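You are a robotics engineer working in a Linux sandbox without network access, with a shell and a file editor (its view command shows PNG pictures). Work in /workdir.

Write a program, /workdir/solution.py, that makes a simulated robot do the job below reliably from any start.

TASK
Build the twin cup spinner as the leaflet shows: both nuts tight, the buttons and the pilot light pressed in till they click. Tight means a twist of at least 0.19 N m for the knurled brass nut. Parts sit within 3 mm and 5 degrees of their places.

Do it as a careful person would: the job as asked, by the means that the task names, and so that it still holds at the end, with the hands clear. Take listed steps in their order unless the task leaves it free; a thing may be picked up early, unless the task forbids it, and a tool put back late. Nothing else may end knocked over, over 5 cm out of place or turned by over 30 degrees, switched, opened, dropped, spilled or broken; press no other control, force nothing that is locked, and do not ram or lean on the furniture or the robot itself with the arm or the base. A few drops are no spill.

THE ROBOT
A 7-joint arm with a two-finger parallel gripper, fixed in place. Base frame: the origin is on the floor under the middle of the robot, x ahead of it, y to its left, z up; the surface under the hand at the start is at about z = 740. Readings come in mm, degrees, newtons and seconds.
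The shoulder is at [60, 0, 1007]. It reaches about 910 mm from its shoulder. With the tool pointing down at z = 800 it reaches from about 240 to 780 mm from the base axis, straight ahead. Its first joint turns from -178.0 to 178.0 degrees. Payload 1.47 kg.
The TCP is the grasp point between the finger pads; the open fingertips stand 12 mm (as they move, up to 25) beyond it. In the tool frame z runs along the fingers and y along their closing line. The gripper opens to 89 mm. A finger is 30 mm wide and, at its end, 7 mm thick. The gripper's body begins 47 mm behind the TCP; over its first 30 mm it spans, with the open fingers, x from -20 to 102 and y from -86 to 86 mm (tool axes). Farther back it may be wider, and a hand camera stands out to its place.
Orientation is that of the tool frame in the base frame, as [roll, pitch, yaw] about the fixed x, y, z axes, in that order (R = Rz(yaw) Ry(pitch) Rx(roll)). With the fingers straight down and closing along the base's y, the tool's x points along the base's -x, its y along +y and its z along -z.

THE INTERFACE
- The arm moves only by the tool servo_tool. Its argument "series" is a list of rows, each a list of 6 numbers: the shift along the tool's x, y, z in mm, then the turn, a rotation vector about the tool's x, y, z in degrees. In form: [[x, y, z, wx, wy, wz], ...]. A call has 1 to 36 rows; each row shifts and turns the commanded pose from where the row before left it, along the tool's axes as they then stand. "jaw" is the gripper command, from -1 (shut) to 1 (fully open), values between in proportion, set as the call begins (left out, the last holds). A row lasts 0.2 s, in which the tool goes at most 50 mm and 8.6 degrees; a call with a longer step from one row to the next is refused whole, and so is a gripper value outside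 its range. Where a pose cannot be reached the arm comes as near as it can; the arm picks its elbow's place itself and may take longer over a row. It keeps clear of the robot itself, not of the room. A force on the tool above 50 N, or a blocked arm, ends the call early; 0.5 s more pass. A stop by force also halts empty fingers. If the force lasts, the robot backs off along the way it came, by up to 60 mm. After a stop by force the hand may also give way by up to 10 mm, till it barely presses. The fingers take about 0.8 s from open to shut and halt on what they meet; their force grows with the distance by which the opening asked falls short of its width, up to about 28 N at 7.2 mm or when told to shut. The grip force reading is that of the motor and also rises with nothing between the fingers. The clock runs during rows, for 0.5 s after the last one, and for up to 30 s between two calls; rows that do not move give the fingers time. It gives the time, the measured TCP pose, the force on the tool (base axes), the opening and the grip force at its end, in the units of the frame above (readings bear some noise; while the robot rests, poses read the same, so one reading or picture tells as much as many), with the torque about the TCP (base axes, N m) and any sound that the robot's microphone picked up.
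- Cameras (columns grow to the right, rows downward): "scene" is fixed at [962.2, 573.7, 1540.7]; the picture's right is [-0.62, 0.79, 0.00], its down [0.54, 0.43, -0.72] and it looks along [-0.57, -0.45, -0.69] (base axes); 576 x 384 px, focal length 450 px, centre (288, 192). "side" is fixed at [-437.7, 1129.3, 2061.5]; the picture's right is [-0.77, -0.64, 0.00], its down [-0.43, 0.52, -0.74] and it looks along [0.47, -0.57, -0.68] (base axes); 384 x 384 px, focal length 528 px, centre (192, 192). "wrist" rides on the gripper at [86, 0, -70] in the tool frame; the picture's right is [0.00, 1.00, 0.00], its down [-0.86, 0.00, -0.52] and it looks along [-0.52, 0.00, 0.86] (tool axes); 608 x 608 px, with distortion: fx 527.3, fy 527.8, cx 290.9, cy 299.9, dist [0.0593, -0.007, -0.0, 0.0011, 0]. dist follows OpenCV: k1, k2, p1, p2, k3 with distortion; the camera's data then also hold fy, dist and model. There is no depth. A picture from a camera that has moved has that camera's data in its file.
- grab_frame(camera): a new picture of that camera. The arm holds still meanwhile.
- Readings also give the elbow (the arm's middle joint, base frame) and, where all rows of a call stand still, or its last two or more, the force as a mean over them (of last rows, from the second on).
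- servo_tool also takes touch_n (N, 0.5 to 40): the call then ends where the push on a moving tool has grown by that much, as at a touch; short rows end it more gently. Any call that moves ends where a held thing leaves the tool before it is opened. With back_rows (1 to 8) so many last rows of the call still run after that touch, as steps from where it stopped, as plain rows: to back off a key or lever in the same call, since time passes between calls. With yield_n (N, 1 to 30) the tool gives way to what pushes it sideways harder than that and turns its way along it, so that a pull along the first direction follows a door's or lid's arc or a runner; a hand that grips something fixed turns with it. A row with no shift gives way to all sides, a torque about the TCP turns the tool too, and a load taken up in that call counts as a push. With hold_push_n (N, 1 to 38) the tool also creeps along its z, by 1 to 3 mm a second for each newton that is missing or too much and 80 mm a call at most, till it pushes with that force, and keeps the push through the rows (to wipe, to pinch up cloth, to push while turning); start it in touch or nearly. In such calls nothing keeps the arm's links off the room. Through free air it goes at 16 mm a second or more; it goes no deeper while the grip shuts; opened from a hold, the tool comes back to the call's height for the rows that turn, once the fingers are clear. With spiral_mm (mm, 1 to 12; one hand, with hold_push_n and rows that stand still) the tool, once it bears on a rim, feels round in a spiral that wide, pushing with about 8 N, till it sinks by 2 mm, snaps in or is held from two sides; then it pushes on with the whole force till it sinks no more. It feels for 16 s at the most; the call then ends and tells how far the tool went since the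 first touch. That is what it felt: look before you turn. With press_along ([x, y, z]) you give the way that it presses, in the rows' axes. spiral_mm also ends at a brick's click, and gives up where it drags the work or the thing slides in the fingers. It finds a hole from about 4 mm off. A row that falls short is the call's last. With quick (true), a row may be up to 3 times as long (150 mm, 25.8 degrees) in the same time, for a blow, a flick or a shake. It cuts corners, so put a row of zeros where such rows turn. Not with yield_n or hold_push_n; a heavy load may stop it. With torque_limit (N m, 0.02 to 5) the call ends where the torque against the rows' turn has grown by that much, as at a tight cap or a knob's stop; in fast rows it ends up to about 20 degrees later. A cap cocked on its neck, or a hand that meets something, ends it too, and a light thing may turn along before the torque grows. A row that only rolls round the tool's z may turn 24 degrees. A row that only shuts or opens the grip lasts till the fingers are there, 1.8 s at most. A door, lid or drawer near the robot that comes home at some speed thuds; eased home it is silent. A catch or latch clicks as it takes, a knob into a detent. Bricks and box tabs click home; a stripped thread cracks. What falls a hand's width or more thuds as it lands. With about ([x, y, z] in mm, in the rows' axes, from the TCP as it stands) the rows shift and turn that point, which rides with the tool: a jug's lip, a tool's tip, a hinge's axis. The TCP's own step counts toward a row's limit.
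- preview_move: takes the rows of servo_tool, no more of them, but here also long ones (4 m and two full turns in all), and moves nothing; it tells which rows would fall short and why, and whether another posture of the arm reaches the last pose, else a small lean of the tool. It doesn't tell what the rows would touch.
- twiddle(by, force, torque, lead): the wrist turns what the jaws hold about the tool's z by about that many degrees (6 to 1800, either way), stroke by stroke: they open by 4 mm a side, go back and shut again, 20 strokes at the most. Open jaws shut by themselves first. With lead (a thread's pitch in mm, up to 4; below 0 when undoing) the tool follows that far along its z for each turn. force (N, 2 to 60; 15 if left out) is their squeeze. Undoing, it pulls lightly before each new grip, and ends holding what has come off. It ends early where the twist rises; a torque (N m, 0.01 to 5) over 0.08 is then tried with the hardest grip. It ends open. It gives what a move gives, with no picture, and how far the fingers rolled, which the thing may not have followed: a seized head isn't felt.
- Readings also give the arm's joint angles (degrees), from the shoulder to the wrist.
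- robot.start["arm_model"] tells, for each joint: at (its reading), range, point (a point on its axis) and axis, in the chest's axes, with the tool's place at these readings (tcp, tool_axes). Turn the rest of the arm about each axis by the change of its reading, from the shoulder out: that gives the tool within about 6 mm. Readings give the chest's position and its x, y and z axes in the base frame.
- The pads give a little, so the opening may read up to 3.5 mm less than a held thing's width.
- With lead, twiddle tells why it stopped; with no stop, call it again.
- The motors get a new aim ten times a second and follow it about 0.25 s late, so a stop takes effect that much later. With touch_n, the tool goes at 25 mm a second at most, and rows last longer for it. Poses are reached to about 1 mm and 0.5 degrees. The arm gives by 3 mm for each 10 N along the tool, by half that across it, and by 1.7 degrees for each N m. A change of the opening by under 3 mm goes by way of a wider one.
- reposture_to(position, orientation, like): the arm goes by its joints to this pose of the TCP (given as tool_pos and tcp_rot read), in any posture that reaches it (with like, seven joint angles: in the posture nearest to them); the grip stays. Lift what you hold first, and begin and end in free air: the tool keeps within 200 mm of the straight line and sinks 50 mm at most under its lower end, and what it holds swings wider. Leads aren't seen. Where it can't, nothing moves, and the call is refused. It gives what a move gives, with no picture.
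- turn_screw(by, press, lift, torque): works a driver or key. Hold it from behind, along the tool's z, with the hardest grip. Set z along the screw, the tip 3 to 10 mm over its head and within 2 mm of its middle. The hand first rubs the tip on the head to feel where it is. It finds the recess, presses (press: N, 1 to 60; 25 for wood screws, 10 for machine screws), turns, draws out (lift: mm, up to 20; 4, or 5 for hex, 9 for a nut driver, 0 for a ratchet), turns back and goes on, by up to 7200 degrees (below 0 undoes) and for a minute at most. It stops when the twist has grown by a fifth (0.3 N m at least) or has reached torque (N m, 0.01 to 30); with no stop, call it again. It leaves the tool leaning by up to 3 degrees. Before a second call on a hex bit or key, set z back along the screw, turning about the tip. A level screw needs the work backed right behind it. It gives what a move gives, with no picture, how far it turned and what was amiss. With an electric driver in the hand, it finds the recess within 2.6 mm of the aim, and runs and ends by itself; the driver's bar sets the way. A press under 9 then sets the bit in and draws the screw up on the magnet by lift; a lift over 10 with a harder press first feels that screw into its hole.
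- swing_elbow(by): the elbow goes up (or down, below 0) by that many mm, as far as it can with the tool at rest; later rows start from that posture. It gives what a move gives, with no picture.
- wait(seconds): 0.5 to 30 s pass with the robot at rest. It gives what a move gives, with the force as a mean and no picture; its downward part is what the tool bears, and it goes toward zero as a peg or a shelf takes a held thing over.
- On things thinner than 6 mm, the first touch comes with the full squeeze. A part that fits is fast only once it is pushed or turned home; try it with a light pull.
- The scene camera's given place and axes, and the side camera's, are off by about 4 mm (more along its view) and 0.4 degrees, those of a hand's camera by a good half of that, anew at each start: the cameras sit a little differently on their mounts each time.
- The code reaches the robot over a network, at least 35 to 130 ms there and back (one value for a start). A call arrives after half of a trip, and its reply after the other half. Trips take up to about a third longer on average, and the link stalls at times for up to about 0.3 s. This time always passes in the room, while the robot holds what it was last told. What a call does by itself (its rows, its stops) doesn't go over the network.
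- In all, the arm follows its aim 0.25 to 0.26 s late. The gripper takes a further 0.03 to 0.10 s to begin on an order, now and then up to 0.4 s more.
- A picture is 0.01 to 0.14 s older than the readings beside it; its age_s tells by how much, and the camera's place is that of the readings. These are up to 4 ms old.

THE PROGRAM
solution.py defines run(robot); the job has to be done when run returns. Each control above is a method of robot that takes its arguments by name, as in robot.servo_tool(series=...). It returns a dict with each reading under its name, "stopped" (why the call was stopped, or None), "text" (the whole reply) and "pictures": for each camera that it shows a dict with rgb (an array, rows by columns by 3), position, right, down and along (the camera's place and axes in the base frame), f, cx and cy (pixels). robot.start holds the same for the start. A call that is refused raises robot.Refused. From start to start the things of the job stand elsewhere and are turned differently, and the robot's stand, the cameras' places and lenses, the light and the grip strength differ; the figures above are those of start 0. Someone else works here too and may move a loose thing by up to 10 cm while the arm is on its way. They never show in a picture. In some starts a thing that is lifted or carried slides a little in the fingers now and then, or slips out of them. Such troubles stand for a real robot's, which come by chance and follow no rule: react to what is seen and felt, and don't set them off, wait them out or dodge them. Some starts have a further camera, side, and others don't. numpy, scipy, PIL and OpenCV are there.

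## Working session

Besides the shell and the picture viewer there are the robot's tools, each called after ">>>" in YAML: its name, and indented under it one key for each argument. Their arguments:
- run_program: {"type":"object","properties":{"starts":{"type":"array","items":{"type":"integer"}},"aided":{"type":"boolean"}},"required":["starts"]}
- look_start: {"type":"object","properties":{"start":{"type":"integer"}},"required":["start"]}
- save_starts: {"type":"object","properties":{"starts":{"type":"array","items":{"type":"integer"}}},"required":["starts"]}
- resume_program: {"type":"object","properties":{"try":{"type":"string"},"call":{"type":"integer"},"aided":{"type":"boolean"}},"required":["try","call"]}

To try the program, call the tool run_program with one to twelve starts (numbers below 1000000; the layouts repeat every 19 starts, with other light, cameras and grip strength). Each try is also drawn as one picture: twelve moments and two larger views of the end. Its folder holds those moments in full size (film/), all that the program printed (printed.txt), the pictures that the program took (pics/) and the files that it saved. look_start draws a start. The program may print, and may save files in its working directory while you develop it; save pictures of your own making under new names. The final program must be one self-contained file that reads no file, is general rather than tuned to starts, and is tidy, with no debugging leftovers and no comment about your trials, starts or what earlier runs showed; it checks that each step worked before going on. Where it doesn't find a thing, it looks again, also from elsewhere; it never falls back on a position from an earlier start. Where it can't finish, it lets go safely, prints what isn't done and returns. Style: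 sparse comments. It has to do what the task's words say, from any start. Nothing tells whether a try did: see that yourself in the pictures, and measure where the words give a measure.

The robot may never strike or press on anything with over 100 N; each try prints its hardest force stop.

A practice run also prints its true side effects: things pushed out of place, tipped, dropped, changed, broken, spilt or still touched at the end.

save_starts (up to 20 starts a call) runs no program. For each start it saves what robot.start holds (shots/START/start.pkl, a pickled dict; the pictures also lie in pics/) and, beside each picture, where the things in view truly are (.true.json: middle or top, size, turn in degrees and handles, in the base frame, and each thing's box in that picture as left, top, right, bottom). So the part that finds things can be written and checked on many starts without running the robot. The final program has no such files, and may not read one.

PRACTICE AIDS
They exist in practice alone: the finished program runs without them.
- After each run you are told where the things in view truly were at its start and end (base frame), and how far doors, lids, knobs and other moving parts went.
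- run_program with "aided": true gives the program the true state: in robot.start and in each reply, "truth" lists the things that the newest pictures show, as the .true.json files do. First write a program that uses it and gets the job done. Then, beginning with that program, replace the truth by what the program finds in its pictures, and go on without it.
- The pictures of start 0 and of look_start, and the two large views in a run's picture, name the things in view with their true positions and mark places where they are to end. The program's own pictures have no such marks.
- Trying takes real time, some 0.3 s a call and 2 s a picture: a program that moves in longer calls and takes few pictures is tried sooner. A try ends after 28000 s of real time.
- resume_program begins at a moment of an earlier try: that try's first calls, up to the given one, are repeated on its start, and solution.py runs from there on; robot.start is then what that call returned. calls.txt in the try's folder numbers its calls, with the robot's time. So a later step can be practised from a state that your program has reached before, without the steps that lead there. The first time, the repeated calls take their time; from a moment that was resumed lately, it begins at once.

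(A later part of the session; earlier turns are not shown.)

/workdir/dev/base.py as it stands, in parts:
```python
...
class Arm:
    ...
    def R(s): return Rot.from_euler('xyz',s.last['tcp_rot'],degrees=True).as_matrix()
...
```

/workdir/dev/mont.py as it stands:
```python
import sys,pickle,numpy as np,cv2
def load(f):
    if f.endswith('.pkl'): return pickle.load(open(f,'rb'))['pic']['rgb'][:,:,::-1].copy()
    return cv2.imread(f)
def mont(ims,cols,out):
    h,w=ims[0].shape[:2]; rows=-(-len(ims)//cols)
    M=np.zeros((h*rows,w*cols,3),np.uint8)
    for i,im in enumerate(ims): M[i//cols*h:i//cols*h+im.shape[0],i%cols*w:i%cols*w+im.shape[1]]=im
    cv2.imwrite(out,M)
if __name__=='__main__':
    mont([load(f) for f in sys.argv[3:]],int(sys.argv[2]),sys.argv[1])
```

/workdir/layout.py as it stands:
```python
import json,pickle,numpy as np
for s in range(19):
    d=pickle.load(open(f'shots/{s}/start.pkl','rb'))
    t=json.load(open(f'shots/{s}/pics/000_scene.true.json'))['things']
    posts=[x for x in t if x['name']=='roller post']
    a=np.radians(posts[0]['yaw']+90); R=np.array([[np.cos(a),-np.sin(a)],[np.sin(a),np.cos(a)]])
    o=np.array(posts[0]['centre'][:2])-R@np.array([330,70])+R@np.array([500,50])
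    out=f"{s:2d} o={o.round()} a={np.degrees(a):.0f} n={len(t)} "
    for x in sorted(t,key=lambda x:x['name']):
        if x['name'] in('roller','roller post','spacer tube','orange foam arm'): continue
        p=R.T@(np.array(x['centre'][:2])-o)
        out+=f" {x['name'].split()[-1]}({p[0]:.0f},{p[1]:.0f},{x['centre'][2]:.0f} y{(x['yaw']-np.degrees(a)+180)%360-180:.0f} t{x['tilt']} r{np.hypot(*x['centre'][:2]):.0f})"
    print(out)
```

View /workdir/pics/m1.png

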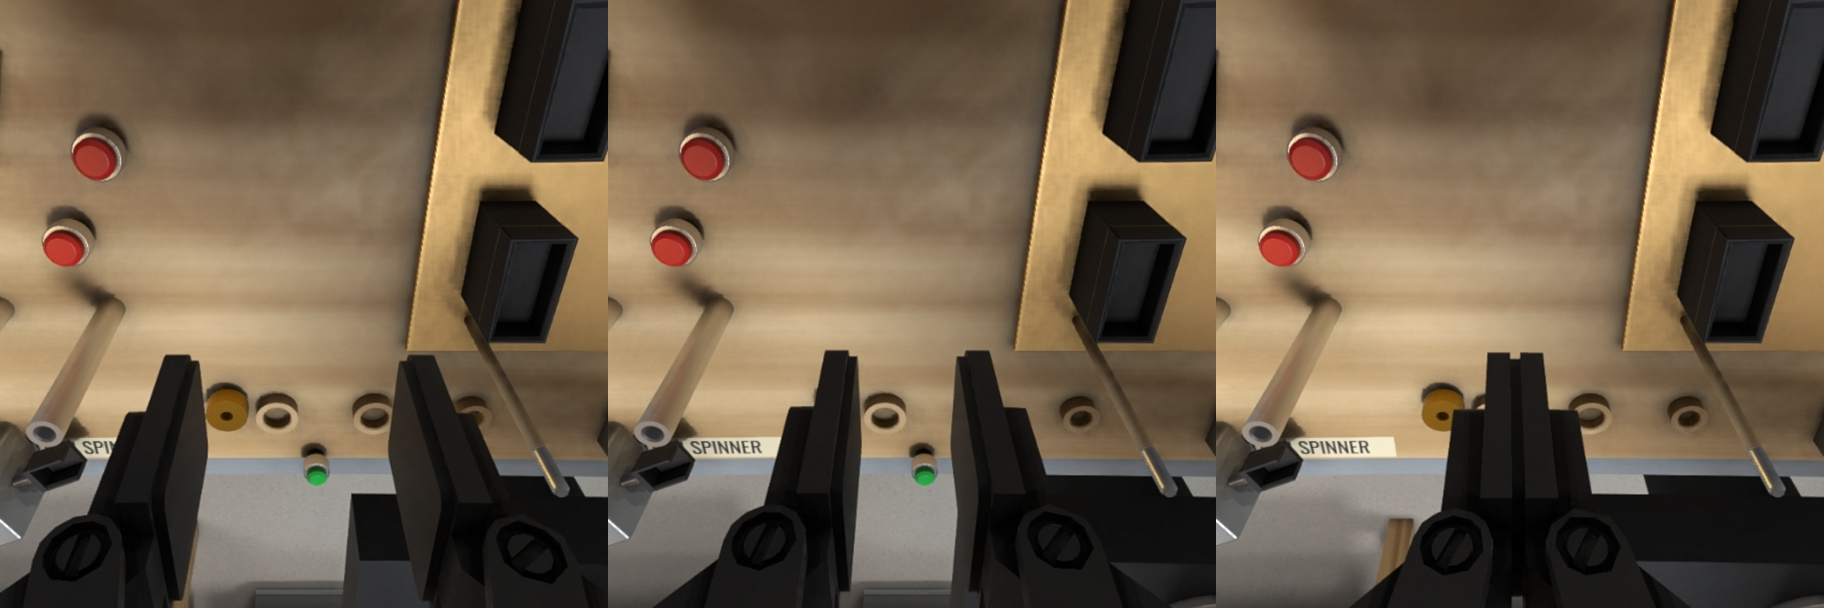

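```bash
cd /workdir; grep touch runs/004_start0/printed.txt | cut -c100-500; cat dev/base.py > solution.py; cat >> solution.py <<'E'
def run(robot):
    a=Arm(robot)
    cmd=np.array([480.,100,950]); R=np.diag([1.,-1,-1]); t=[0]
    def st(tag):
        l=a.last; print(f"{tag}:{l['time']-t[0]:.1f}s",' '.join(f'{x:.1f}' for x in a.p-cmd),end=' | '); t[0]=l['time']
    a.last=robot.reposture_to(position=list(cmd),orientation=[180,0,0],like=[12,-10,0,100,0,100,12]); st('rep')
    def mv(d,n=1,z=0,**k):
        nonlocal cmd
        a.last=robot.servo_tool(series=[list(R.T@np.array(d)/n)+[0,0,0]]*n+[[0]*6]*z,**k); cmd=cmd+d; st('')
    print('\nzeros')
    for i in range(8): mv([0,0,0.])
    print('\nx.2')
    for i in range(12): mv([0.2,0,0])
    print('\nz-2')
    for i in range(10): mv([0,0,-2.])
    print('\nz+10')
    for i in range(6): mv([0,0,10.],4)
    print('\ny1')
    for i in range(8): mv([0,1.,0])
    print('\ny-1 z3')
    for i in range(8): mv([0,-1.,0],1,3)
    print('\nx.5 touch')
    for i in range(8): mv([.5,0,0],touch_n=5)
    print('\nz-5 touch')
    for i in range(8): mv([0,0,-5.],3,touch_n=5)
    print('\nx.5 jaw')
    for i in range(8): mv([.5,0,0],jaw=1)
    print('\ny30')
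    for i in range(6): mv([0,30.,0],3)
    print('\n'+' '*1500)
E
```

```text
, 25, -16] stopped in row 16: the force on the tool changed by as much as was asked; the commanded pose now lies on the row's line, as far along as the tool got
```

>>> run_program:
  starts: [0]
  aided: true

```text
start 0: the program ran to its end; ended at 79 s after 83 calls; force stops 0; side effects: none; picture: runs/005_start0/film.png
truly, at the start (base frame, mm): motor hood middle [547.0, 498.0, 798.0], turned -21.0 degrees; gear motor middle [338.0, 518.0, 766.0], turned -179.0 degrees; spacer tube middle [410.0, 430.0, 799.0], turned -90.0 degrees; roller post middle [330.0, 70.0, 775.0], turned -90.0 degrees; roller middle [435.0, -145.0, 766.0], turned -154.0 degrees; roller middle [435.0, -205.0, 766.0], turned -154.0 degrees; drip pan middle [301.0, -182.0, 760.0], turned -1.0 degrees; orange foam arm middle [585.0, -235.0, 782.0], turned 90.0 degrees; gear motor middle [305.0, 435.0, 778.0], turned -66.0 degrees; spacer tube middle [410.0, 370.0, 799.0], turned -90.0 degrees; roller post middle [330.0, 0.0, 775.0], turned -90.0 degrees; roller middle [435.0, -265.0, 766.0], turned -154.0 degrees; roller middle [435.0, -325.0, 766.0], turned -154.0 degrees; drip pan middle [326.0, -346.0, 760.0], turned -54.0 degrees; orange foam arm middle [505.0, -235.0, 782.0], turned 90.0 degrees; knurled brass nut middle [647.0, 306.0, 747.0], turned 119.0 degrees
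truly, at the end (base frame, mm): motor hood middle [547.0, 498.0, 798.0], turned -21.0 degrees; gear motor middle [338.0, 518.0, 766.0], turned -179.0 degrees; spacer tube middle [410.0, 430.0, 799.0], turned -90.0 degrees; roller post middle [330.0, 70.0, 775.0], turned -90.0 degrees; roller middle [435.0, -145.0, 766.0], turned -154.0 degrees; roller middle [435.0, -205.0, 766.0], turned -154.0 degrees; drip pan middle [301.0, -182.0, 760.0], turned -1.0 degrees; orange foam arm middle [585.0, -235.0, 782.0], turned 90.0 degrees; gear motor middle [305.0, 435.0, 778.0], turned -66.0 degrees; spacer tube middle [410.0, 370.0, 799.0], turned -90.0 degrees; roller post middle [330.0, 0.0, 775.0], turned -90.0 degrees; roller middle [435.0, -265.0, 766.0], turned -154.0 degrees; roller middle [435.0, -325.0, 766.0], turned -154.0 degrees; drip pan middle [326.0, -346.0, 760.0], turned -54.0 degrees; orange foam arm middle [505.0, -235.0, 782.0], turned 90.0 degrees; knurled brass nut middle [647.0, 306.0, 747.0], turned 119.0 degrees
s 0.0 -0.7 0.5 | :0.7s 0.4 -0.3 0.2 | :0.8s 0.4 0.2 0.2 | :0.7s -0.2 0.1 0.1 | :0.8s 0.1 0.4 0.3 | :0.7s 0.1 -0.7 0.2 | :0.8s 0.1 0.0 0.2 | 
y-1 z3
:1.3s 0.0 -0.6 0.3 | :1.4s 0.1 0.4 0.3 | :1.3s -0.2 0.0 0.2 | :1.3s 0.5 0.3 0.2 | :1.4s -0.3 0.6 0.3 | :1.4s -0.2 0.0 0.2 | :1.3s 0.1 0.1 0.1 | :1.3s 0.2 -0.4 0.2 | 
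x.5 touch
:0.8s -0.3 -0.4 0.2 | :0.7s 0.1 0.8 0.3 | :0.8s -0.5 0.7 0.3 | :0.7s -0.2 -0.4 0.1 | :0.8s 0.1 0.1 0.3 | :0.7s -0.4 0.0 0.3 | :0.8s 0.4 -0.2 0.2 | :0.7s -0.1 -0.1 0.3 | 
z-5 touch
:1.2s 0.0 0.1 -0.5 | :1.1s 0.0 0.1 -0.7 | :1.2s 0.0 0.1 -0.9 | :1.1s 0.1 0.2 -0.7 | :1.2s -0.1 -0.2 -0.9 | :1.1s 0.2 0.1 -0.4 | :1.2s 0.0 0.0 -0.8 | :1.1s 0.1 0.0 -1.0 | 
x.5 jaw
:0.8s -0.3 0.0 -0.7 | :0.7s -0.1 0.7 -0.6 | :0.8s 0.2 -0.2 -0.4 | :0.7s -0.4 -0.1 -0.5 | :0.8s -0.1 0.4 -0.6 | :0.7s 0.0 -0.2 -0.5 | :0.8s -0.5 -0.1 -0.6 | :0.7s -0.4 0.4 -0.6 | 
y30
:1.1s -0.1 -0.1 -1.2 | :1.2s 0.7 0.1 -1.1 | :1.1s -0.1 0.0 -1.3 | :1.2s -0.3 0.2 -1.0 | :1.1s -0.2 -0.1 -0.7 | :1.2s 0.4 0.4 -0.5 |
```

```bash
cd /workdir; cat runs/005_start0/printed.txt | grep -v '^ *$'
```

```text
rep:3.7s 0.2 -0.6 0.4 | 
zeros
:0.8s 0.1 -0.3 0.7 | :0.7s 0.1 -0.3 0.7 | :0.8s 0.1 -0.3 0.7 | :0.7s 0.1 -0.3 0.7 | :0.8s 0.1 -0.3 0.7 | :0.7s 0.1 -0.3 0.7 | :0.8s 0.1 -0.3 0.7 | :0.7s 0.1 -0.3 0.7 | 
x.2
:0.8s -0.1 -0.4 -0.5 | :0.7s -0.3 -0.4 -0.4 | :0.8s -0.5 -0.4 -0.4 | :0.7s 0.2 0.4 -0.4 | :0.8s 0.0 0.3 -0.3 | :0.7s -0.2 0.3 -0.3 | :0.8s -0.4 0.3 -0.3 | :0.7s 0.0 -0.6 -0.5 | :0.8s -0.3 -0.4 -0.5 | :0.7s -0.5 -0.5 -0.5 | :0.8s -0.7 -0.5 -0.5 | :0.7s -0.4 0.2 -0.6 | 
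z-2
:0.8s 0.3 0.0 -0.2 | :0.7s 0.2 0.3 0.4 | :0.7s -0.6 -0.7 -0.1 | :0.8s -0.2 -0.1 -0.2 | :0.7s -0.4 -0.1 -0.2 | :0.8s -0.1 -0.3 -0.3 | :0.7s -0.2 -0.3 -0.4 | :0.8s -0.2 -0.3 -0.6 | :0.7s -0.2 -0.2 0.3 | :0.8s 0.0 -0.1 -0.1 | 
z+10
:1.3s -0.2 -0.2 -0.5 | :1.4s 0.5 -0.2 0.2 | :1.3s 0.1 -0.2 -0.2 | :1.4s 0.0 -0.2 0.3 | :1.3s 0.2 0.0 0.2 | :1.4s 0.1 -0.7 0.2 | 
y1
:0.7s 0.0 0.5 0.5 | :0.8s 0.0 -0.7 0.5 | :0.7s 0.4 -0.3 0.2 | :0.8s 0.4 0.2 0.2 | :0.7s -0.2 0.1 0.1 | :0.8s 0.1 0.4 0.3 | :0.7s 0.1 -0.7 0.2 | :0.8s 0.1 0.0 0.2 | 
y-1 z3
:1.3s 0.0 -0.6 0.3 | :1.4s 0.1 0.4 0.3 | :1.3s -0.2 0.0 0.2 | :1.3s 0.5 0.3 0.2 | :1.4s -0.3 0.6 0.3 | :1.4s -0.2 0.0 0.2 | :1.3s 0.1 0.1 0.1 | :1.3s 0.2 -0.4 0.2 | 
x.5 touch
:0.8s -0.3 -0.4 0.2 | :0.7s 0.1 0.8 0.3 | :0.8s -0.5 0.7 0.3 | :0.7s -0.2 -0.4 0.1 | :0.8s 0.1 0.1 0.3 | :0.7s -0.4 0.0 0.3 | :0.8s 0.4 -0.2 0.2 | :0.7s -0.1 -0.1 0.3 | 
z-5 touch
:1.2s 0.0 0.1 -0.5 | :1.1s 0.0 0.1 -0.7 | :1.2s 0.0 0.1 -0.9 | :1.1s 0.1 0.2 -0.7 | :1.2s -0.1 -0.2 -0.9 | :1.1s 0.2 0.1 -0.4 | :1.2s 0.0 0.0 -0.8 | :1.1s 0.1 0.0 -1.0 | 
x.5 jaw
:0.8s -0.3 0.0 -0.7 | :0.7s -0.1 0.7 -0.6 | :0.8s 0.2 -0.2 -0.4 | :0.7s -0.4 -0.1 -0.5 | :0.8s -0.1 0.4 -0.6 | :0.7s 0.0 -0.2 -0.5 | :0.8s -0.5 -0.1 -0.6 | :0.7s -0.4 0.4 -0.6 | 
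y30
:1.1s -0.1 -0.1 -1.2 | :1.2s 0.7 0.1 -1.1 | :1.1s -0.1 0.0 -1.3 | :1.2s -0.3 0.2 -1.0 | :1.1s -0.2 -0.1 -0.7 | :1.2s 0.4 0.4 -0.5 | 
```

```bash
cd /workdir; mkdir -p src
cat > src/a_geom.py <<'E'
"""Builds the twin cup spinner. Lengths are in mm, poses are 4 x 4 matrices."""
import itertools

import cv2
import numpy as np
from scipy.spatial.transform import Rotation

X, Y, Z = np.eye(3)
norm = np.linalg.norm


# ---------------------------------------------------------------- geometry

def unit(v):
    v = np.asarray(v, float)
    return v / np.maximum(norm(v, axis=-1, keepdims=True), 1e-9)


def turn(axis, degrees):
    return Rotation.from_rotvec(unit(axis) * np.radians(degrees)).as_matrix()


def pose(p=(0, 0, 0), R=None):
    T = np.eye(4)
    T[:3, 3] = p
    if R is not None:
        T[:3, :3] = R
    return T


def inv(T):
    return pose(-T[:3, :3].T @ T[:3, 3], T[:3, :3].T)


def apply(T, points):
    return np.asarray(points, float) @ T[:3, :3].T + T[:3, 3]


def shifted(T, d):
    return pose(T[:3, 3] + d, T[:3, :3])


def rotvec(R):
    return Rotation.from_matrix(R).as_rotvec()


def small_pose(d):
    return pose(d[:3], Rotation.from_rotvec(d[3:6]).as_matrix())


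def angle(a, b):
    return float(np.degrees(np.arccos(np.clip(unit(a) @ unit(b), -1, 1))))


def swing(a, b):
    """The shortest turn that takes direction a to b."""
    axis = np.cross(a, b)
    if norm(axis) < 1e-6:
        axis = np.cross(a, X if abs(unit(a)[0]) < 0.9 else Y)
    return turn(axis, angle(a, b))


def frame_yz(y, z):
    z = unit(z)
    y = unit(y - (y @ z) * z)
    return np.column_stack([np.cross(y, z), y, z])


def heading(v):
    return float(np.degrees(np.arctan2(v[1], v[0])))


def wrap(degrees):
    return (degrees + 180) % 360 - 180


def ramp(x, zero, one):
    return np.clip((x - zero) / (one - zero), 0, 1)


E
cat > src/d_kin.py <<'E'
# ---------------------------------------------------------------- the arm

class Kinematics:
    def __init__(self, start):
        model = start["arm_model"]
        chest = pose(start["chest position"], np.array(start["chest axes"], float).T)
        self.at = np.radians(model["at"])
        self.low, self.high = np.radians(model["range"]).T
        self.points = apply(chest, model["point"])
        self.axes = unit(np.array(model["axis"]) @ chest[:3, :3].T)
        axes = np.array(model["tool_axes"], float)
        self.tool = chest @ pose(model["tcp"], frame_yz(axes[1], axes[2]))

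    def forward(self, q):
        """Tool poses, joint points and joint axes for rows of joint angles."""
        n = len(q)
        R, p = np.tile(np.eye(3), (n, 1, 1)), np.zeros((n, 3))
        points, axes = np.zeros((n, 7, 3)), np.zeros((n, 7, 3))
        for j, (point, axis) in enumerate(zip(self.points, self.axes)):
            points[:, j], axes[:, j] = R @ point + p, R @ axis
            K = np.cross(np.eye(3), axis)
            a = (q[:, j] - self.at[j])[:, None, None]
            R = R @ (np.eye(3) + np.sin(a) * K + (1 - np.cos(a)) * (K @ K))
            p = points[:, j] - R @ point
        T = np.tile(np.eye(4), (n, 1, 1))
        T[:, :3, :3], T[:, :3, 3] = R, p
        return T @ self.tool, points, axes

    def elbow_up(self, goals):
        wrist = goals[:, :3, 3] - 245 * goals[:, :3, 2] - self.points[0]
        q = np.tile(np.radians([0.0, 10, 0, 105, 0, 65, 0]), (len(goals), 1))
        q[:, 0] = np.arctan2(wrist[:, 1], wrist[:, 0])
        D = self.forward(q)[0][:, :3, :3].transpose(0, 2, 1) @ goals[:, :3, :3]
        q[:, 6] = np.arctan2(D[:, 1, 0] - D[:, 0, 1], D[:, 0, 0] + D[:, 1, 1])
        return q

    def solve(self, goals, seed=None):
        """Joint angles for tool poses, and which of the poses are reached with room to spare."""
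        goals = np.array(goals, float).reshape(-1, 4, 4)
        q = self.elbow_up(goals) if seed is None else np.array(np.broadcast_to(seed, (len(goals), 7)))
        spare = np.radians([10, 10, 10, 24, 10, 10, 10])
        low, high = self.low + spare, self.high - np.radians(10)
        ease = np.array([1, 1, 0.35, 1, 1, 1, 1])
        for _ in range(22):
            T, points, axes = self.forward(q)
            miss = np.hstack([(goals[:, :3, 3] - T[:, :3, 3]) / 300,
                              rotvec(goals[:, :3, :3] @ T[:, :3, :3].transpose(0, 2, 1))])
            if np.abs(miss).max() < 5e-4:
                break
            J = np.concatenate([np.cross(axes, T[:, None, :3, 3] - points) / 300, axes], 2) * ease[:, None]
            step = (J @ np.linalg.solve(J.transpose(0, 2, 1) @ J + 2e-3 * np.eye(6), miss[..., None]))[..., 0] * ease
            step *= np.minimum(1, 0.5 / np.maximum(np.abs(step).max(1, keepdims=True), 1e-9))
            q = np.clip(q + step, low, high)
        return q, (np.abs(miss).max(1) < 4e-3) & (np.abs(q[:, 2]) < np.radians(60))


E
cat src/a_geom.py src/d_kin.py > dev/k.py; python3 - <<'E'
import sys,pickle,time; sys.path.insert(0,'dev')
from k import *
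s=pickle.load(open('shots/0/start.pkl','rb'))
K=Kinematics(s)
print(K.forward(np.radians([[-10.1, -16.0, 21.4, 118.6, 5.8, 76.6, 9.2]]))[0].round(2))
D=np.diag([1.,-1,-1])
for z in (770,900,1050):
  for tilt in (-20,0,10,20,31,45,90):
    rs=np.arange(200,1100,10)
    G=[pose([r*.7071,r*.7071,z],turn(Z,45)@turn(Y,-tilt)@D) for r in rs]
    t=time.time(); q,ok=K.solve(G)
    print(z,tilt,rs[ok].min(),rs[ok].max(),ok.sum(),round(time.time()-t,3),np.degrees(q[ok][[0,-1]]).round().astype(int).tolist())
E
```

```text
[[[ 1.00000e+00 -0.00000e+00 -0.00000e+00  4.49590e+02]
  [-0.00000e+00 -1.00000e+00 -0.00000e+00  1.00240e+02]
  [-0.00000e+00  0.00000e+00 -1.00000e+00  1.04934e+03]
  [ 0.00000e+00  0.00000e+00  0.00000e+00  1.00000e+00]]]
770 -20 210 670 47 0.016 [[56, -17, 0, 171, 5, 46, 6], [48, 69, 0, 40, 1, 91, 3]]
770 0 300 760 47 0.012 [[54, -13, 0, 171, 0, 22, 9], [48, 70, 0, 39, 0, 71, 3]]
770 10 350 810 47 0.015 [[51, -7, 1, 169, -8, 8, 15], [48, 80, 0, 23, -1, 66, 3]]
770 20 370 840 48 0.015 [[41, -1, 24, 170, 39, -11, -19], [48, 75, 0, 37, -1, 48, 4]]
770 31 410 880 48 0.015 [[54, 11, 5, 170, 15, -32, -2], [48, 86, 0, 23, -2, 41, 5]]
770 45 410 900 50 0.015 [[50, 29, 10, 171, 14, -65, 0], [48, 81, -2, 41, -5, 14, 8]]
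770 90 690 850 17 0.015 [[55, 76, -5, 100, 9, -85, 4], [52, 101, -9, 38, 12, -48, 1]]
900 -20 200 660 47 0.014 [[55, -43, 0, 162, 3, 81, 9], [48, 66, 0, 23, 1, 111, 4]]
900 0 240 750 52 0.012 [[57, -58, 0, 170, 0, 67, 12], [48, 64, 0, 29, 0, 87, 3]]
900 10 300 790 50 0.014 [[56, -50, 0, 170, -2, 50, 12], [48, 60, 0, 38, -1, 71, 4]]
900 20 350 840 50 0.015 [[54, -43, 0, 171, -6, 32, 13], [48, 71, 0, 23, -1, 66, 4]]
900 31 410 880 48 0.015 [[49, -30, 1, 170, -14, 9, 19], [48, 74, 0, 23, -2, 52, 4]]
900 45 460 920 47 0.015 [[31, -14, 26, 169, 9, -21, 4], [48, 79, -1, 23, -3, 33, 5]]
900 90 650 910 27 0.015 [[52, 49, 0, 126, 7, -85, -1], [51, 95, -10, 26, 14, -30, -2]]
1050 -20 200 600 41 0.015 [[55, -46, 0, 139, 3, 106, 10], [49, 47, 0, 33, 1, 120, 4]]
1050 0 200 700 51 0.012 [[60, -65, 0, 148, 0, 97, 15], [49, 53, 0, 23, 0, 104, 4]]
1050 10 200 750 56 0.014 [[65, -75, 0, 153, -3, 93, 20], [49, 55, 0, 23, -1, 92, 4]]
1050 20 200 790 60 0.014 [[74, -86, 0, 158, -9, 91, 28], [49, 49, 0, 38, -1, 73, 4]]
1050 31 200 840 65 0.014 [[98, -98, 1, 163, -23, 94, 47], [48, 52, 0, 37, -2, 59, 4]]
1050 45 200 890 58 0.014 [[165, -99, 8, 164, -43, 130, 93], [48, 56, 0, 40, -3, 39, 5]]
1050 90 470 930 47 0.014 [[19, 0, 40, 170, 14, -81, -3], [52, 75, -11, 38, 11, -22, 0]]
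```

```bash
cd /workdir; cat dev/k.py > solution.py; cat >> solution.py <<'E'
import pickle
def run(robot):
    K=Kinematics(robot.start)
    post=[x for x in robot.start['truth'] if x['name']=='roller post'][0]
    W=pose(post['centre'][:2]+[0],turn(Z,post['yaw']+90))@pose([170,-20,0])
    CAM_P=np.array([86.4,0.6,-70.1]); CAM_A=np.array([-0.5171,0,0.8559]); D=np.diag([1.,-1,-1])
    out=[]; seen={}
    robot.servo_tool(series=[[0,0,-20,0,0,0]]*3)
    for x,y in [(-130,-400),(-130,-200),(-130,0),(-130,220),(-130,440),(90,460),(90,290),(20,30),(40,-350)]:
        t=apply(W,[x,y,750]); az=heading(t)
        G=[]
        for tilt in (31,25,37,20,43,12,50,5):
            R=turn(Z,az)@turn(Y,-tilt)@D
            G.append(pose(t-400*R@CAM_A-R@CAM_P,R))
        q,ok=K.solve(G); ok&=q[:,1]>-1.1; i=int(np.argmax(ok))
        try:
            r=robot.reposture_to(position=G[i][:3,3].tolist(),orientation=Rotation.from_matrix(G[i][:3,:3]).as_euler('xyz',degrees=True).tolist(),like=np.degrees(q[i]).tolist())
        except robot.Refused as e:
            print('refused',x,y,e); continue
        r=robot.wait(seconds=0.5)
        g=robot.grab_frame(camera='wrist')
        for u in g['truth']: seen[(u['name'],tuple(u['centre']))]=u
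        out.append(dict(pic=g['pictures']['wrist'],p=r['tool_pos'],R=Rotation.from_euler('xyz',r['tcp_rot'],degrees=True).as_matrix(),q=r['joint angles'],want=np.degrees(q[i])))
    pickle.dump(dict(views=out,truth=list(seen.values()),W=W),open('survey.pkl','wb'))
E
```

```text
(no output)
```

>>> run_program:
  starts: [0,1,2,3,4,5,6,7,8,9]
  aided: true

```text
start 0: the program ran to its end; ended at 28 s after 28 calls; force stops 0; side effects: none; picture: runs/006_start0/film.png
truly, at the start (base frame, mm): motor hood middle [547.0, 498.0, 798.0], turned -21.0 degrees; gear motor middle [338.0, 518.0, 766.0], turned -179.0 degrees; spacer tube middle [410.0, 430.0, 799.0], turned -90.0 degrees; roller post middle [330.0, 70.0, 775.0], turned -90.0 degrees; roller middle [435.0, -145.0, 766.0], turned -154.0 degrees; roller middle [435.0, -205.0, 766.0], turned -154.0 degrees; drip pan middle [301.0, -182.0, 760.0], turned -1.0 degrees; orange foam arm middle [585.0, -235.0, 782.0], turned 90.0 degrees; gear motor middle [305.0, 435.0, 778.0], turned -66.0 degrees; spacer tube middle [410.0, 370.0, 799.0], turned -90.0 degrees; roller post middle [330.0, 0.0, 775.0], turned -90.0 degrees; roller middle [435.0, -265.0, 766.0], turned -154.0 degrees; roller middle [435.0, -325.0, 766.0], turned -154.0 degrees; drip pan middle [326.0, -346.0, 760.0], turned -54.0 degrees; orange foam arm middle [505.0, -235.0, 782.0], turned 90.0 degrees; knurled brass nut middle [647.0, 306.0, 747.0], turned 119.0 degrees
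truly, at the end (base frame, mm): motor hood middle [547.0, 498.0, 798.0], turned -21.0 degrees; gear motor middle [338.0, 518.0, 766.0], turned -179.0 degrees; spacer tube middle [410.0, 430.0, 799.0], turned -90.0 degrees; roller post middle [330.0, 70.0, 775.0], turned -90.0 degrees; roller middle [435.0, -145.0, 766.0], turned -154.0 degrees; roller middle [435.0, -205.0, 766.0], turned -154.0 degrees; drip pan middle [301.0, -182.0, 760.0], turned -1.0 degrees; orange foam arm middle [585.0, -235.0, 782.0], turned 90.0 degrees; gear motor middle [305.0, 435.0, 778.0], turned -66.0 degrees; spacer tube middle [410.0, 370.0, 799.0], turned -90.0 degrees; roller post middle [330.0, 0.0, 775.0], turned -90.0 degrees; roller middle [435.0, -265.0, 766.0], turned -154.0 degrees; roller middle [435.0, -325.0, 766.0], turned -154.0 degrees; drip pan middle [326.0, -346.0, 760.0], turned -54.0 degrees; orange foam arm middle [505.0, -235.0, 782.0], turned 90.0 degrees; knurled brass nut middle [647.0, 306.0, 747.0], turned 119.0 degrees

start 1: the program ran to its end; ended at 31 s after 28 calls; force stops 0; side effects: none; picture: runs/006_start1/film.png
truly, at the start (base frame, mm): motor hood middle [500.0, 168.0, 801.0], turned -90.0 degrees; gear motor middle [614.0, 311.0, 778.0], turned -70.0 degrees; spacer tube middle [410.0, 330.0, 799.0], turned -90.0 degrees; roller post middle [330.0, -30.0, 775.0], turned -90.0 degrees; roller middle [435.0, -245.0, 766.0], turned -168.0 degrees; roller middle [435.0, -305.0, 766.0], turned -168.0 degrees; drip pan middle [286.0, -227.0, 759.0], turned -89.0 degrees; orange foam arm middle [585.0, -335.0, 782.0], turned 90.0 degrees; gear motor middle [337.0, 421.0, 766.0], turned 162.0 degrees; spacer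 tube middle [410.0, 270.0, 799.0], turned -90.0 degrees; roller post middle [330.0, -100.0, 775.0], turned -90.0 degrees; roller middle [435.0, -365.0, 766.0], turned -168.0 degrees; roller middle [435.0, -425.0, 766.0], turned -168.0 degrees; drip pan middle [376.0, -502.0, 755.0], turned -19.0 degrees; orange foam arm middle [505.0, -335.0, 782.0], turned 90.0 degrees; knurled brass nut middle [276.0, 281.0, 753.0], turned 86.0 degrees
truly, at the end (base frame, mm): motor hood middle [500.0, 168.0, 801.0], turned -90.0 degrees; gear motor middle [614.0, 311.0, 778.0], turned -70.0 degrees; spacer tube middle [410.0, 330.0, 799.0], turned -90.0 degrees; roller post middle [330.0, -30.0, 775.0], turned -90.0 degrees; roller middle [435.0, -245.0, 766.0], turned -168.0 degrees; roller middle [435.0, -305.0, 766.0], turned -168.0 degrees; drip pan middle [286.0, -227.0, 759.0], turned -89.0 degrees; orange foam arm middle [585.0, -335.0, 782.0], turned 90.0 degrees; gear motor middle [337.0, 421.0, 766.0], turned 162.0 degrees; spacer tube middle [410.0, 270.0, 799.0], turned -90.0 degrees; roller post middle [330.0, -100.0, 775.0], turned -90.0 degrees; roller middle [435.0, -365.0, 766.0], turned -168.0 degrees; roller middle [435.0, -425.0, 766.0], turned -168.0 degrees; drip pan middle [376.0, -502.0, 755.0], turned -19.0 degrees; orange foam arm middle [505.0, -335.0, 782.0], turned 90.0 degrees; knurled brass nut middle [276.0, 281.0, 753.0], turned 86.0 degrees

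start 2: the program ran to its end; ended at 31 s after 28 calls; force stops 0; side effects: none; picture: runs/006_start2/film.png
truly, at the start (base frame, mm): motor hood middle [305.0, 472.0, 801.0], turned -45.0 degrees; gear motor middle [298.0, 629.0, 778.0], turned -45.0 degrees; spacer tube middle [127.0, 523.0, 799.0], turned -45.0 degrees; roller post middle [325.0, 212.0, 775.0], turned -45.0 degrees; roller middle [552.0, 134.0, 766.0], turned -122.0 degrees; roller middle [594.0, 92.0, 766.0], turned -122.0 degrees; drip pan middle [565.0, -67.0, 760.0], turned -60.0 degrees; orange foam arm middle [721.0, 177.0, 782.0], turned 135.0 degrees; gear motor middle [154.0, 665.0, 771.0], turned -142.0 degrees; spacer tube middle [170.0, 481.0, 799.0], turned -45.0 degrees; roller post middle [375.0, 163.0, 775.0], turned -45.0 degrees; roller middle [636.0, 49.0, 766.0], turned -122.0 degrees; roller middle [679.0, 7.0, 766.0], turned -122.0 degrees; drip pan middle [672.0, -101.0, 754.0], turned -134.0 degrees; orange foam arm middle [665.0, 120.0, 782.0], turned 135.0 degrees; knurled brass nut middle [77.0, 528.0, 759.0], turned 89.0 degrees
truly, at the end (base frame, mm): motor hood middle [305.0, 472.0, 801.0], turned -45.0 degrees; gear motor middle [298.0, 629.0, 778.0], turned -45.0 degrees; spacer tube middle [127.0, 523.0, 799.0], turned -45.0 degrees; roller post middle [325.0, 212.0, 775.0], turned -45.0 degrees; roller middle [552.0, 134.0, 766.0], turned -122.0 degrees; roller middle [594.0, 92.0, 766.0], turned -122.0 degrees; drip pan middle [565.0, -67.0, 760.0], turned -60.0 degrees; orange foam arm middle [721.0, 177.0, 782.0], turned 135.0 degrees; gear motor middle [154.0, 665.0, 771.0], turned -142.0 degrees; spacer tube middle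 [170.0, 481.0, 799.0], turned -45.0 degrees; roller post middle [375.0, 163.0, 775.0], turned -45.0 degrees; roller middle [636.0, 49.0, 766.0], turned -122.0 degrees; roller middle [679.0, 7.0, 766.0], turned -122.0 degrees; drip pan middle [672.0, -101.0, 754.0], turned -134.0 degrees; orange foam arm middle [665.0, 120.0, 782.0], turned 135.0 degrees; knurled brass nut middle [77.0, 528.0, 759.0], turned 89.0 degrees

start 3: the program ran to its end; ended at 28 s after 28 calls; force stops 0; side effects: none; picture: runs/006_start3/film.png
truly, at the start (base frame, mm): motor hood middle [235.0, 543.0, 801.0], turned -45.0 degrees; gear motor middle [-33.0, 599.0, 766.0], turned 130.0 degrees; spacer tube middle [57.0, 594.0, 799.0], turned -45.0 degrees; roller post middle [255.0, 283.0, 775.0], turned -45.0 degrees; roller middle [481.0, 205.0, 766.0], turned -120.0 degrees; roller middle [523.0, 163.0, 766.0], turned -120.0 degrees; drip pan middle [390.0, 129.0, 760.0], turned -45.0 degrees; orange foam arm middle [651.0, 247.0, 782.0], turned 135.0 degrees; gear motor middle [103.0, 634.0, 778.0], turned 47.0 degrees; spacer tube middle [99.0, 552.0, 799.0], turned -45.0 degrees; roller post middle [304.0, 233.0, 775.0], turned -45.0 degrees; roller middle [566.0, 120.0, 766.0], turned -120.0 degrees; roller middle [608.0, 78.0, 766.0], turned -120.0 degrees; drip pan middle [684.0, 25.0, 754.0], turned 96.0 degrees; orange foam arm middle [594.0, 191.0, 782.0], turned 135.0 degrees; knurled brass nut middle [170.0, 778.0, 750.0], turned 25.0 degrees
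truly, at the end (base frame, mm): motor hood middle [235.0, 543.0, 801.0], turned -45.0 degrees; gear motor middle [-33.0, 599.0, 766.0], turned 130.0 degrees; spacer tube middle [57.0, 594.0, 799.0], turned -45.0 degrees; roller post middle [255.0, 283.0, 775.0], turned -45.0 degrees; roller middle [481.0, 205.0, 766.0], turned -120.0 degrees; roller middle [523.0, 163.0, 766.0], turned -120.0 degrees; drip pan middle [390.0, 129.0, 760.0], turned -45.0 degrees; orange foam arm middle [651.0, 247.0, 782.0], turned 135.0 degrees; gear motor middle [103.0, 634.0, 778.0], turned 47.0 degrees; spacer tube middle [99.0, 552.0, 799.0], turned -45.0 degrees; roller post middle [304.0, 233.0, 775.0], turned -45.0 degrees; roller middle [566.0, 120.0, 766.0], turned -120.0 degrees; roller middle [608.0, 78.0, 766.0], turned -120.0 degrees; drip pan middle [684.0, 25.0, 754.0], turned 96.0 degrees; orange foam arm middle [594.0, 191.0, 782.0], turned 135.0 degrees; knurled brass nut middle [170.0, 778.0, 750.0], turned 25.0 degrees

start 4: the program ran to its end; ended at 29 s after 28 calls; force stops 0; side effects: none; picture: runs/006_start4/film.png
truly, at the start (base frame, mm): motor hood middle [199.0, 578.0, 801.0], turned -45.0 degrees; gear motor middle [65.0, 794.0, 763.0], turned -129.0 degrees; spacer tube middle [21.0, 629.0, 799.0], turned -45.0 degrees; roller post middle [219.0, 318.0, 775.0], turned -45.0 degrees; roller middle [445.0, 240.0, 766.0], turned -121.0 degrees; roller middle [488.0, 198.0, 766.0], turned -121.0 degrees; drip pan middle [361.0, 151.0, 760.0], turned 92.0 degrees; orange foam arm middle [615.0, 283.0, 782.0], turned 135.0 degrees; gear motor middle [16.0, 713.0, 772.0], turned -129.0 degrees; spacer tube middle [64.0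, 587.0, 799.0], turned -45.0 degrees; roller post middle [269.0, 269.0, 775.0], turned -45.0 degrees; roller middle [530.0, 156.0, 766.0], turned -121.0 degrees; roller middle [573.0, 113.0, 766.0], turned -122.0 degrees; drip pan middle [526.0, -10.0, 758.0], turned -84.0 degrees; orange foam arm middle [559.0, 226.0, 782.0], turned 135.0 degrees; knurled brass nut middle [-110.0, 612.0, 747.0], turned -58.0 degrees
truly, at the end (base frame, mm): motor hood middle [199.0, 578.0, 801.0], turned -45.0 degrees; gear motor middle [65.0, 794.0, 763.0], turned -129.0 degrees; spacer tube middle [21.0, 629.0, 799.0], turned -45.0 degrees; roller post middle [219.0, 318.0, 775.0], turned -45.0 degrees; roller middle [445.0, 240.0, 766.0], turned -121.0 degrees; roller middle [488.0, 198.0, 766.0], turned -121.0 degrees; drip pan middle [361.0, 151.0, 760.0], turned 92.0 degrees; orange foam arm middle [615.0, 283.0, 782.0], turned 135.0 degrees; gear motor middle [16.0, 713.0, 772.0], turned -129.0 degrees; spacer tube middle [64.0, 587.0, 799.0], turned -45.0 degrees; roller post middle [269.0, 269.0, 775.0], turned -45.0 degrees; roller middle [530.0, 156.0, 766.0], turned -121.0 degrees; roller middle [573.0, 113.0, 766.0], turned -122.0 degrees; drip pan middle [526.0, -10.0, 758.0], turned -84.0 degrees; orange foam arm middle [559.0, 226.0, 782.0], turned 135.0 degrees; knurled brass nut middle [-110.0, 612.0, 747.0], turned -58.0 degrees

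start 5: the program ran to its end; ended at 30 s after 28 calls; force stops 0; side effects: none; picture: runs/006_start5/film.png
truly, at the start (base frame, mm): motor hood middle [524.0, 218.0, 801.0], turned -94.0 degrees; gear motor middle [604.0, 354.0, 778.0], turned -176.0 degrees; spacer tube middle [410.0, 380.0, 799.0], turned -90.0 degrees; roller post middle [330.0, 20.0, 775.0], turned -90.0 degrees; roller middle [435.0, -195.0, 766.0], turned -168.0 degrees; roller middle [435.0, -255.0, 766.0], turned -168.0 degrees; drip pan middle [318.0, -189.0, 760.0], turned 6.0 degrees; orange foam arm middle [585.0, -285.0, 782.0], turned 90.0 degrees; gear motor middle [339.0, 450.0, 766.0], turned 21.0 degrees; spacer tube middle [410.0, 320.0, 799.0], turned -90.0 degrees; roller post middle [330.0, -50.0, 775.0], turned -90.0 degrees; roller middle [435.0, -315.0, 766.0], turned -168.0 degrees; roller middle [435.0, -375.0, 766.0], turned -168.0 degrees; drip pan middle [363.0, -369.0, 760.0], turned 141.0 degrees; orange foam arm middle [505.0, -285.0, 782.0], turned 90.0 degrees; knurled brass nut middle [531.0, 460.0, 747.0], turned 140.0 degrees
truly, at the end (base frame, mm): motor hood middle [524.0, 218.0, 801.0], turned -94.0 degrees; gear motor middle [604.0, 354.0, 778.0], turned -176.0 degrees; spacer tube middle [410.0, 380.0, 799.0], turned -90.0 degrees; roller post middle [330.0, 20.0, 775.0], turned -90.0 degrees; roller middle [435.0, -195.0, 766.0], turned -168.0 degrees; roller middle [435.0, -255.0, 766.0], turned -168.0 degrees; drip pan middle [318.0, -189.0, 760.0], turned 6.0 degrees; orange foam arm middle [585.0, -285.0, 782.0], turned 90.0 degrees; gear motor middle [339.0, 450.0, 766.0], turned 21.0 degrees; spacer tube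 middle [410.0, 320.0, 799.0], turned -90.0 degrees; roller post middle [330.0, -50.0, 775.0], turned -90.0 degrees; roller middle [435.0, -315.0, 766.0], turned -168.0 degrees; roller middle [435.0, -375.0, 766.0], turned -168.0 degrees; drip pan middle [363.0, -369.0, 760.0], turned 141.0 degrees; orange foam arm middle [505.0, -285.0, 782.0], turned 90.0 degrees; knurled brass nut middle [531.0, 460.0, 747.0], turned 140.0 degrees

start 6: the program ran to its end; ended at 28 s after 28 calls; force stops 0; side effects: none; picture: runs/006_start6/film.png
truly, at the start (base frame, mm): motor hood middle [270.0, 578.0, 801.0], turned -45.0 degrees; gear motor middle [349.0, 747.0, 766.0], turned 28.0 degrees; spacer tube middle [92.0, 629.0, 799.0], turned -45.0 degrees; roller post middle [290.0, 318.0, 775.0], turned -45.0 degrees; roller middle [516.0, 240.0, 766.0], turned -126.0 degrees; roller middle [559.0, 198.0, 766.0], turned -126.0 degrees; drip pan middle [375.0, 197.0, 760.0], turned -11.0 degrees; orange foam arm middle [686.0, 283.0, 782.0], turned 135.0 degrees; gear motor middle [-10.0, 639.0, 763.0], turned -136.0 degrees; spacer tube middle [134.0, 587.0, 799.0], turned -45.0 degrees; roller post middle [339.0, 269.0, 775.0], turned -45.0 degrees; roller middle [601.0, 156.0, 766.0], turned -126.0 degrees; roller middle [643.0, 113.0, 766.0], turned -126.0 degrees; drip pan middle [588.0, -18.0, 758.0], turned -17.0 degrees; orange foam arm middle [629.0, 226.0, 782.0], turned 135.0 degrees; knurled brass nut middle [167.0, 371.0, 750.0], turned 116.0 degrees
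truly, at the end (base frame, mm): motor hood middle [270.0, 578.0, 801.0], turned -45.0 degrees; gear motor middle [349.0, 747.0, 766.0], turned 28.0 degrees; spacer tube middle [92.0, 629.0, 799.0], turned -45.0 degrees; roller post middle [290.0, 318.0, 775.0], turned -45.0 degrees; roller middle [516.0, 240.0, 766.0], turned -126.0 degrees; roller middle [559.0, 198.0, 766.0], turned -126.0 degrees; drip pan middle [375.0, 197.0, 760.0], turned -11.0 degrees; orange foam arm middle [686.0, 283.0, 782.0], turned 135.0 degrees; gear motor middle [-10.0, 639.0, 763.0], turned -136.0 degrees; spacer tube middle [134.0, 587.0, 799.0], turned -45.0 degrees; roller post middle [339.0, 269.0, 775.0], turned -45.0 degrees; roller middle [601.0, 156.0, 766.0], turned -126.0 degrees; roller middle [643.0, 113.0, 766.0], turned -126.0 degrees; drip pan middle [588.0, -18.0, 758.0], turned -17.0 degrees; orange foam arm middle [629.0, 226.0, 782.0], turned 135.0 degrees; knurled brass nut middle [167.0, 371.0, 750.0], turned 116.0 degrees

start 7: the program ran to its end; ended at 28 s after 28 calls; force stops 0; side effects: none; picture: runs/006_start7/film.png
truly, at the start (base frame, mm): motor hood middle [270.0, 508.0, 801.0], turned -45.0 degrees; gear motor middle [57.0, 657.0, 766.0], turned -167.0 degrees; spacer tube middle [92.0, 559.0, 799.0], turned -45.0 degrees; roller post middle [290.0, 247.0, 775.0], turned -45.0 degrees; roller middle [516.0, 170.0, 766.0], turned -125.0 degrees; roller middle [559.0, 127.0, 766.0], turned -125.0 degrees; drip pan middle [396.0, 134.0, 760.0], turned -41.0 degrees; orange foam arm middle [686.0, 212.0, 782.0], turned 135.0 degrees; gear motor middle [343.0, 679.0, 766.0], turned -120.0 degrees; spacer tube middle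 [134.0, 516.0, 799.0], turned -45.0 degrees; roller post middle [339.0, 198.0, 775.0], turned -45.0 degrees; roller middle [601.0, 85.0, 766.0], turned -125.0 degrees; roller middle [643.0, 42.0, 766.0], turned -125.0 degrees; drip pan middle [580.0, -17.0, 760.0], turned -66.0 degrees; orange foam arm middle [629.0, 156.0, 782.0], turned 135.0 degrees; knurled brass nut middle [246.0, 607.0, 759.0], turned -163.0 degrees
truly, at the end (base frame, mm): motor hood middle [270.0, 508.0, 801.0], turned -45.0 degrees; gear motor middle [57.0, 657.0, 766.0], turned -167.0 degrees; spacer tube middle [92.0, 559.0, 799.0], turned -45.0 degrees; roller post middle [290.0, 247.0, 775.0], turned -45.0 degrees; roller middle [516.0, 170.0, 766.0], turned -125.0 degrees; roller middle [559.0, 127.0, 766.0], turned -125.0 degrees; drip pan middle [396.0, 134.0, 760.0], turned -41.0 degrees; orange foam arm middle [686.0, 212.0, 782.0], turned 135.0 degrees; gear motor middle [343.0, 679.0, 766.0], turned -120.0 degrees; spacer tube middle [134.0, 516.0, 799.0], turned -45.0 degrees; roller post middle [339.0, 198.0, 775.0], turned -45.0 degrees; roller middle [601.0, 85.0, 766.0], turned -125.0 degrees; roller middle [643.0, 42.0, 766.0], turned -125.0 degrees; drip pan middle [580.0, -17.0, 760.0], turned -66.0 degrees; orange foam arm middle [629.0, 156.0, 782.0], turned 135.0 degrees; knurled brass nut middle [246.0, 607.0, 759.0], turned -163.0 degrees

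start 8: the program ran to its end; ended at 31 s after 28 calls; force stops 0; side effects: none; picture: runs/006_start8/film.png
truly, at the start (base frame, mm): motor hood middle [463.0, 331.0, 801.0], turned 83.0 degrees; gear motor middle [533.0, 452.0, 778.0], turned 23.0 degrees; spacer tube middle [410.0, 480.0, 799.0], turned -90.0 degrees; roller post middle [330.0, 120.0, 775.0], turned -90.0 degrees; roller middle [435.0, -95.0, 766.0], turned -162.0 degrees; roller middle [435.0, -155.0, 766.0], turned -162.0 degrees; drip pan middle [372.0, -346.0, 755.0], turned 156.0 degrees; orange foam arm middle [585.0, -185.0, 782.0], turned 90.0 degrees; gear motor middle [409.0, 559.0, 766.0], turned -141.0 degrees; spacer tube middle [410.0, 420.0, 799.0], turned -90.0 degrees; roller post middle [330.0, 50.0, 775.0], turned -90.0 degrees; roller middle [435.0, -215.0, 766.0], turned -162.0 degrees; roller middle [435.0, -275.0, 766.0], turned -162.0 degrees; drip pan middle [487.0, -350.0, 754.0], turned -168.0 degrees; orange foam arm middle [505.0, -185.0, 782.0], turned 90.0 degrees; knurled brass nut middle [450.0, 480.0, 759.0], turned 79.0 degrees
truly, at the end (base frame, mm): motor hood middle [463.0, 331.0, 801.0], turned 83.0 degrees; gear motor middle [533.0, 452.0, 778.0], turned 23.0 degrees; spacer tube middle [410.0, 480.0, 799.0], turned -90.0 degrees; roller post middle [330.0, 120.0, 775.0], turned -90.0 degrees; roller middle [435.0, -95.0, 766.0], turned -162.0 degrees; roller middle [435.0, -155.0, 766.0], turned -162.0 degrees; drip pan middle [372.0, -346.0, 755.0], turned 156.0 degrees; orange foam arm middle [585.0, -185.0, 782.0], turned 90.0 degrees; gear motor middle [409.0, 559.0, 766.0], turned -141.0 degrees; spacer tube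 middle [410.0, 420.0, 799.0], turned -90.0 degrees; roller post middle [330.0, 50.0, 775.0], turned -90.0 degrees; roller middle [435.0, -215.0, 766.0], turned -162.0 degrees; roller middle [435.0, -275.0, 766.0], turned -162.0 degrees; drip pan middle [487.0, -350.0, 754.0], turned -168.0 degrees; orange foam arm middle [505.0, -185.0, 782.0], turned 90.0 degrees; knurled brass nut middle [450.0, 480.0, 759.0], turned 79.0 degrees

start 9: the program ran to its end; ended at 29 s after 28 calls; force stops 0; side effects: none; picture: runs/006_start9/film.png
truly, at the start (base frame, mm): motor hood middle [235.0, 614.0, 801.0], turned -45.0 degrees; gear motor middle [-54.0, 692.0, 766.0], turned 172.0 degrees; spacer tube middle [57.0, 665.0, 799.0], turned -45.0 degrees; roller post middle [255.0, 354.0, 775.0], turned -45.0 degrees; roller middle [481.0, 276.0, 766.0], turned -120.0 degrees; roller middle [523.0, 233.0, 766.0], turned -120.0 degrees; drip pan middle [411.0, 176.0, 760.0], turned -126.0 degrees; orange foam arm middle [651.0, 318.0, 782.0], turned 135.0 degrees; gear motor middle [250.0, 749.0, 778.0], turned -19.0 degrees; spacer tube middle [99.0, 622.0, 799.0], turned -45.0 degrees; roller post middle [304.0, 304.0, 775.0], turned -45.0 degrees; roller middle [566.0, 191.0, 766.0], turned -120.0 degrees; roller middle [608.0, 148.0, 766.0], turned -120.0 degrees; drip pan middle [523.0, 113.0, 760.0], turned -45.0 degrees; orange foam arm middle [594.0, 262.0, 782.0], turned 135.0 degrees; knurled brass nut middle [-3.0, 560.0, 759.0], turned 6.0 degrees
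truly, at the end (base frame, mm): motor hood middle [235.0, 614.0, 801.0], turned -45.0 degrees; gear motor middle [-54.0, 692.0, 766.0], turned 172.0 degrees; spacer tube middle [57.0, 665.0, 799.0], turned -45.0 degrees; roller post middle [255.0, 354.0, 775.0], turned -45.0 degrees; roller middle [481.0, 276.0, 766.0], turned -120.0 degrees; roller middle [523.0, 233.0, 766.0], turned -120.0 degrees; drip pan middle [411.0, 176.0, 760.0], turned -126.0 degrees; orange foam arm middle [651.0, 318.0, 782.0], turned 135.0 degrees; gear motor middle [250.0, 749.0, 778.0], turned -19.0 degrees; spacer tube middle [99.0, 622.0, 799.0], turned -45.0 degrees; roller post middle [304.0, 304.0, 775.0], turned -45.0 degrees; roller middle [566.0, 191.0, 766.0], turned -120.0 degrees; roller middle [608.0, 148.0, 766.0], turned -120.0 degrees; drip pan middle [523.0, 113.0, 760.0], turned -45.0 degrees; orange foam arm middle [594.0, 262.0, 782.0], turned 135.0 degrees; knurled brass nut middle [-3.0, 560.0, 759.0], turned 6.0 degrees
```

```bash
cd /workdir; cat runs/006_start*/printed.txt | cut -c1-200 | head; cp solution.py dev/survey_prog.py
python3 - <<'E'
import pickle,numpy as np,sys
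sys.path.insert(0,'dev')
from mont import *
d=pickle.load(open('runs/006_start4/survey.pkl','rb'))
for v in d['views'][:3]: print(np.round(v['q']),v['want'].round())
ims=[]
for s in (1,2,3,4,6,8):
    d=pickle.load(open(f'runs/006_start{s}/survey.pkl','rb'))
    ims+= [d['views'][i]['pic']['rgb'][:,:,::-1] for i in (4,)]
mont(ims,3,'pics/m1.png')
E
```

```text
[  6. -27.   0. 142.  -1.  34.   2.] [  6. -27.  -0. 142.  -1.  34.   1.]
[ 30. -49.   0. 155.  -3.  43.   7.] [ 31. -49.  -0. 155.  -4.  43.   8.]
[ 64. -50.  -1. 155.  -9.  44.  16.] [ 62. -50.  -0. 155.  -8.  44.  14.]
```

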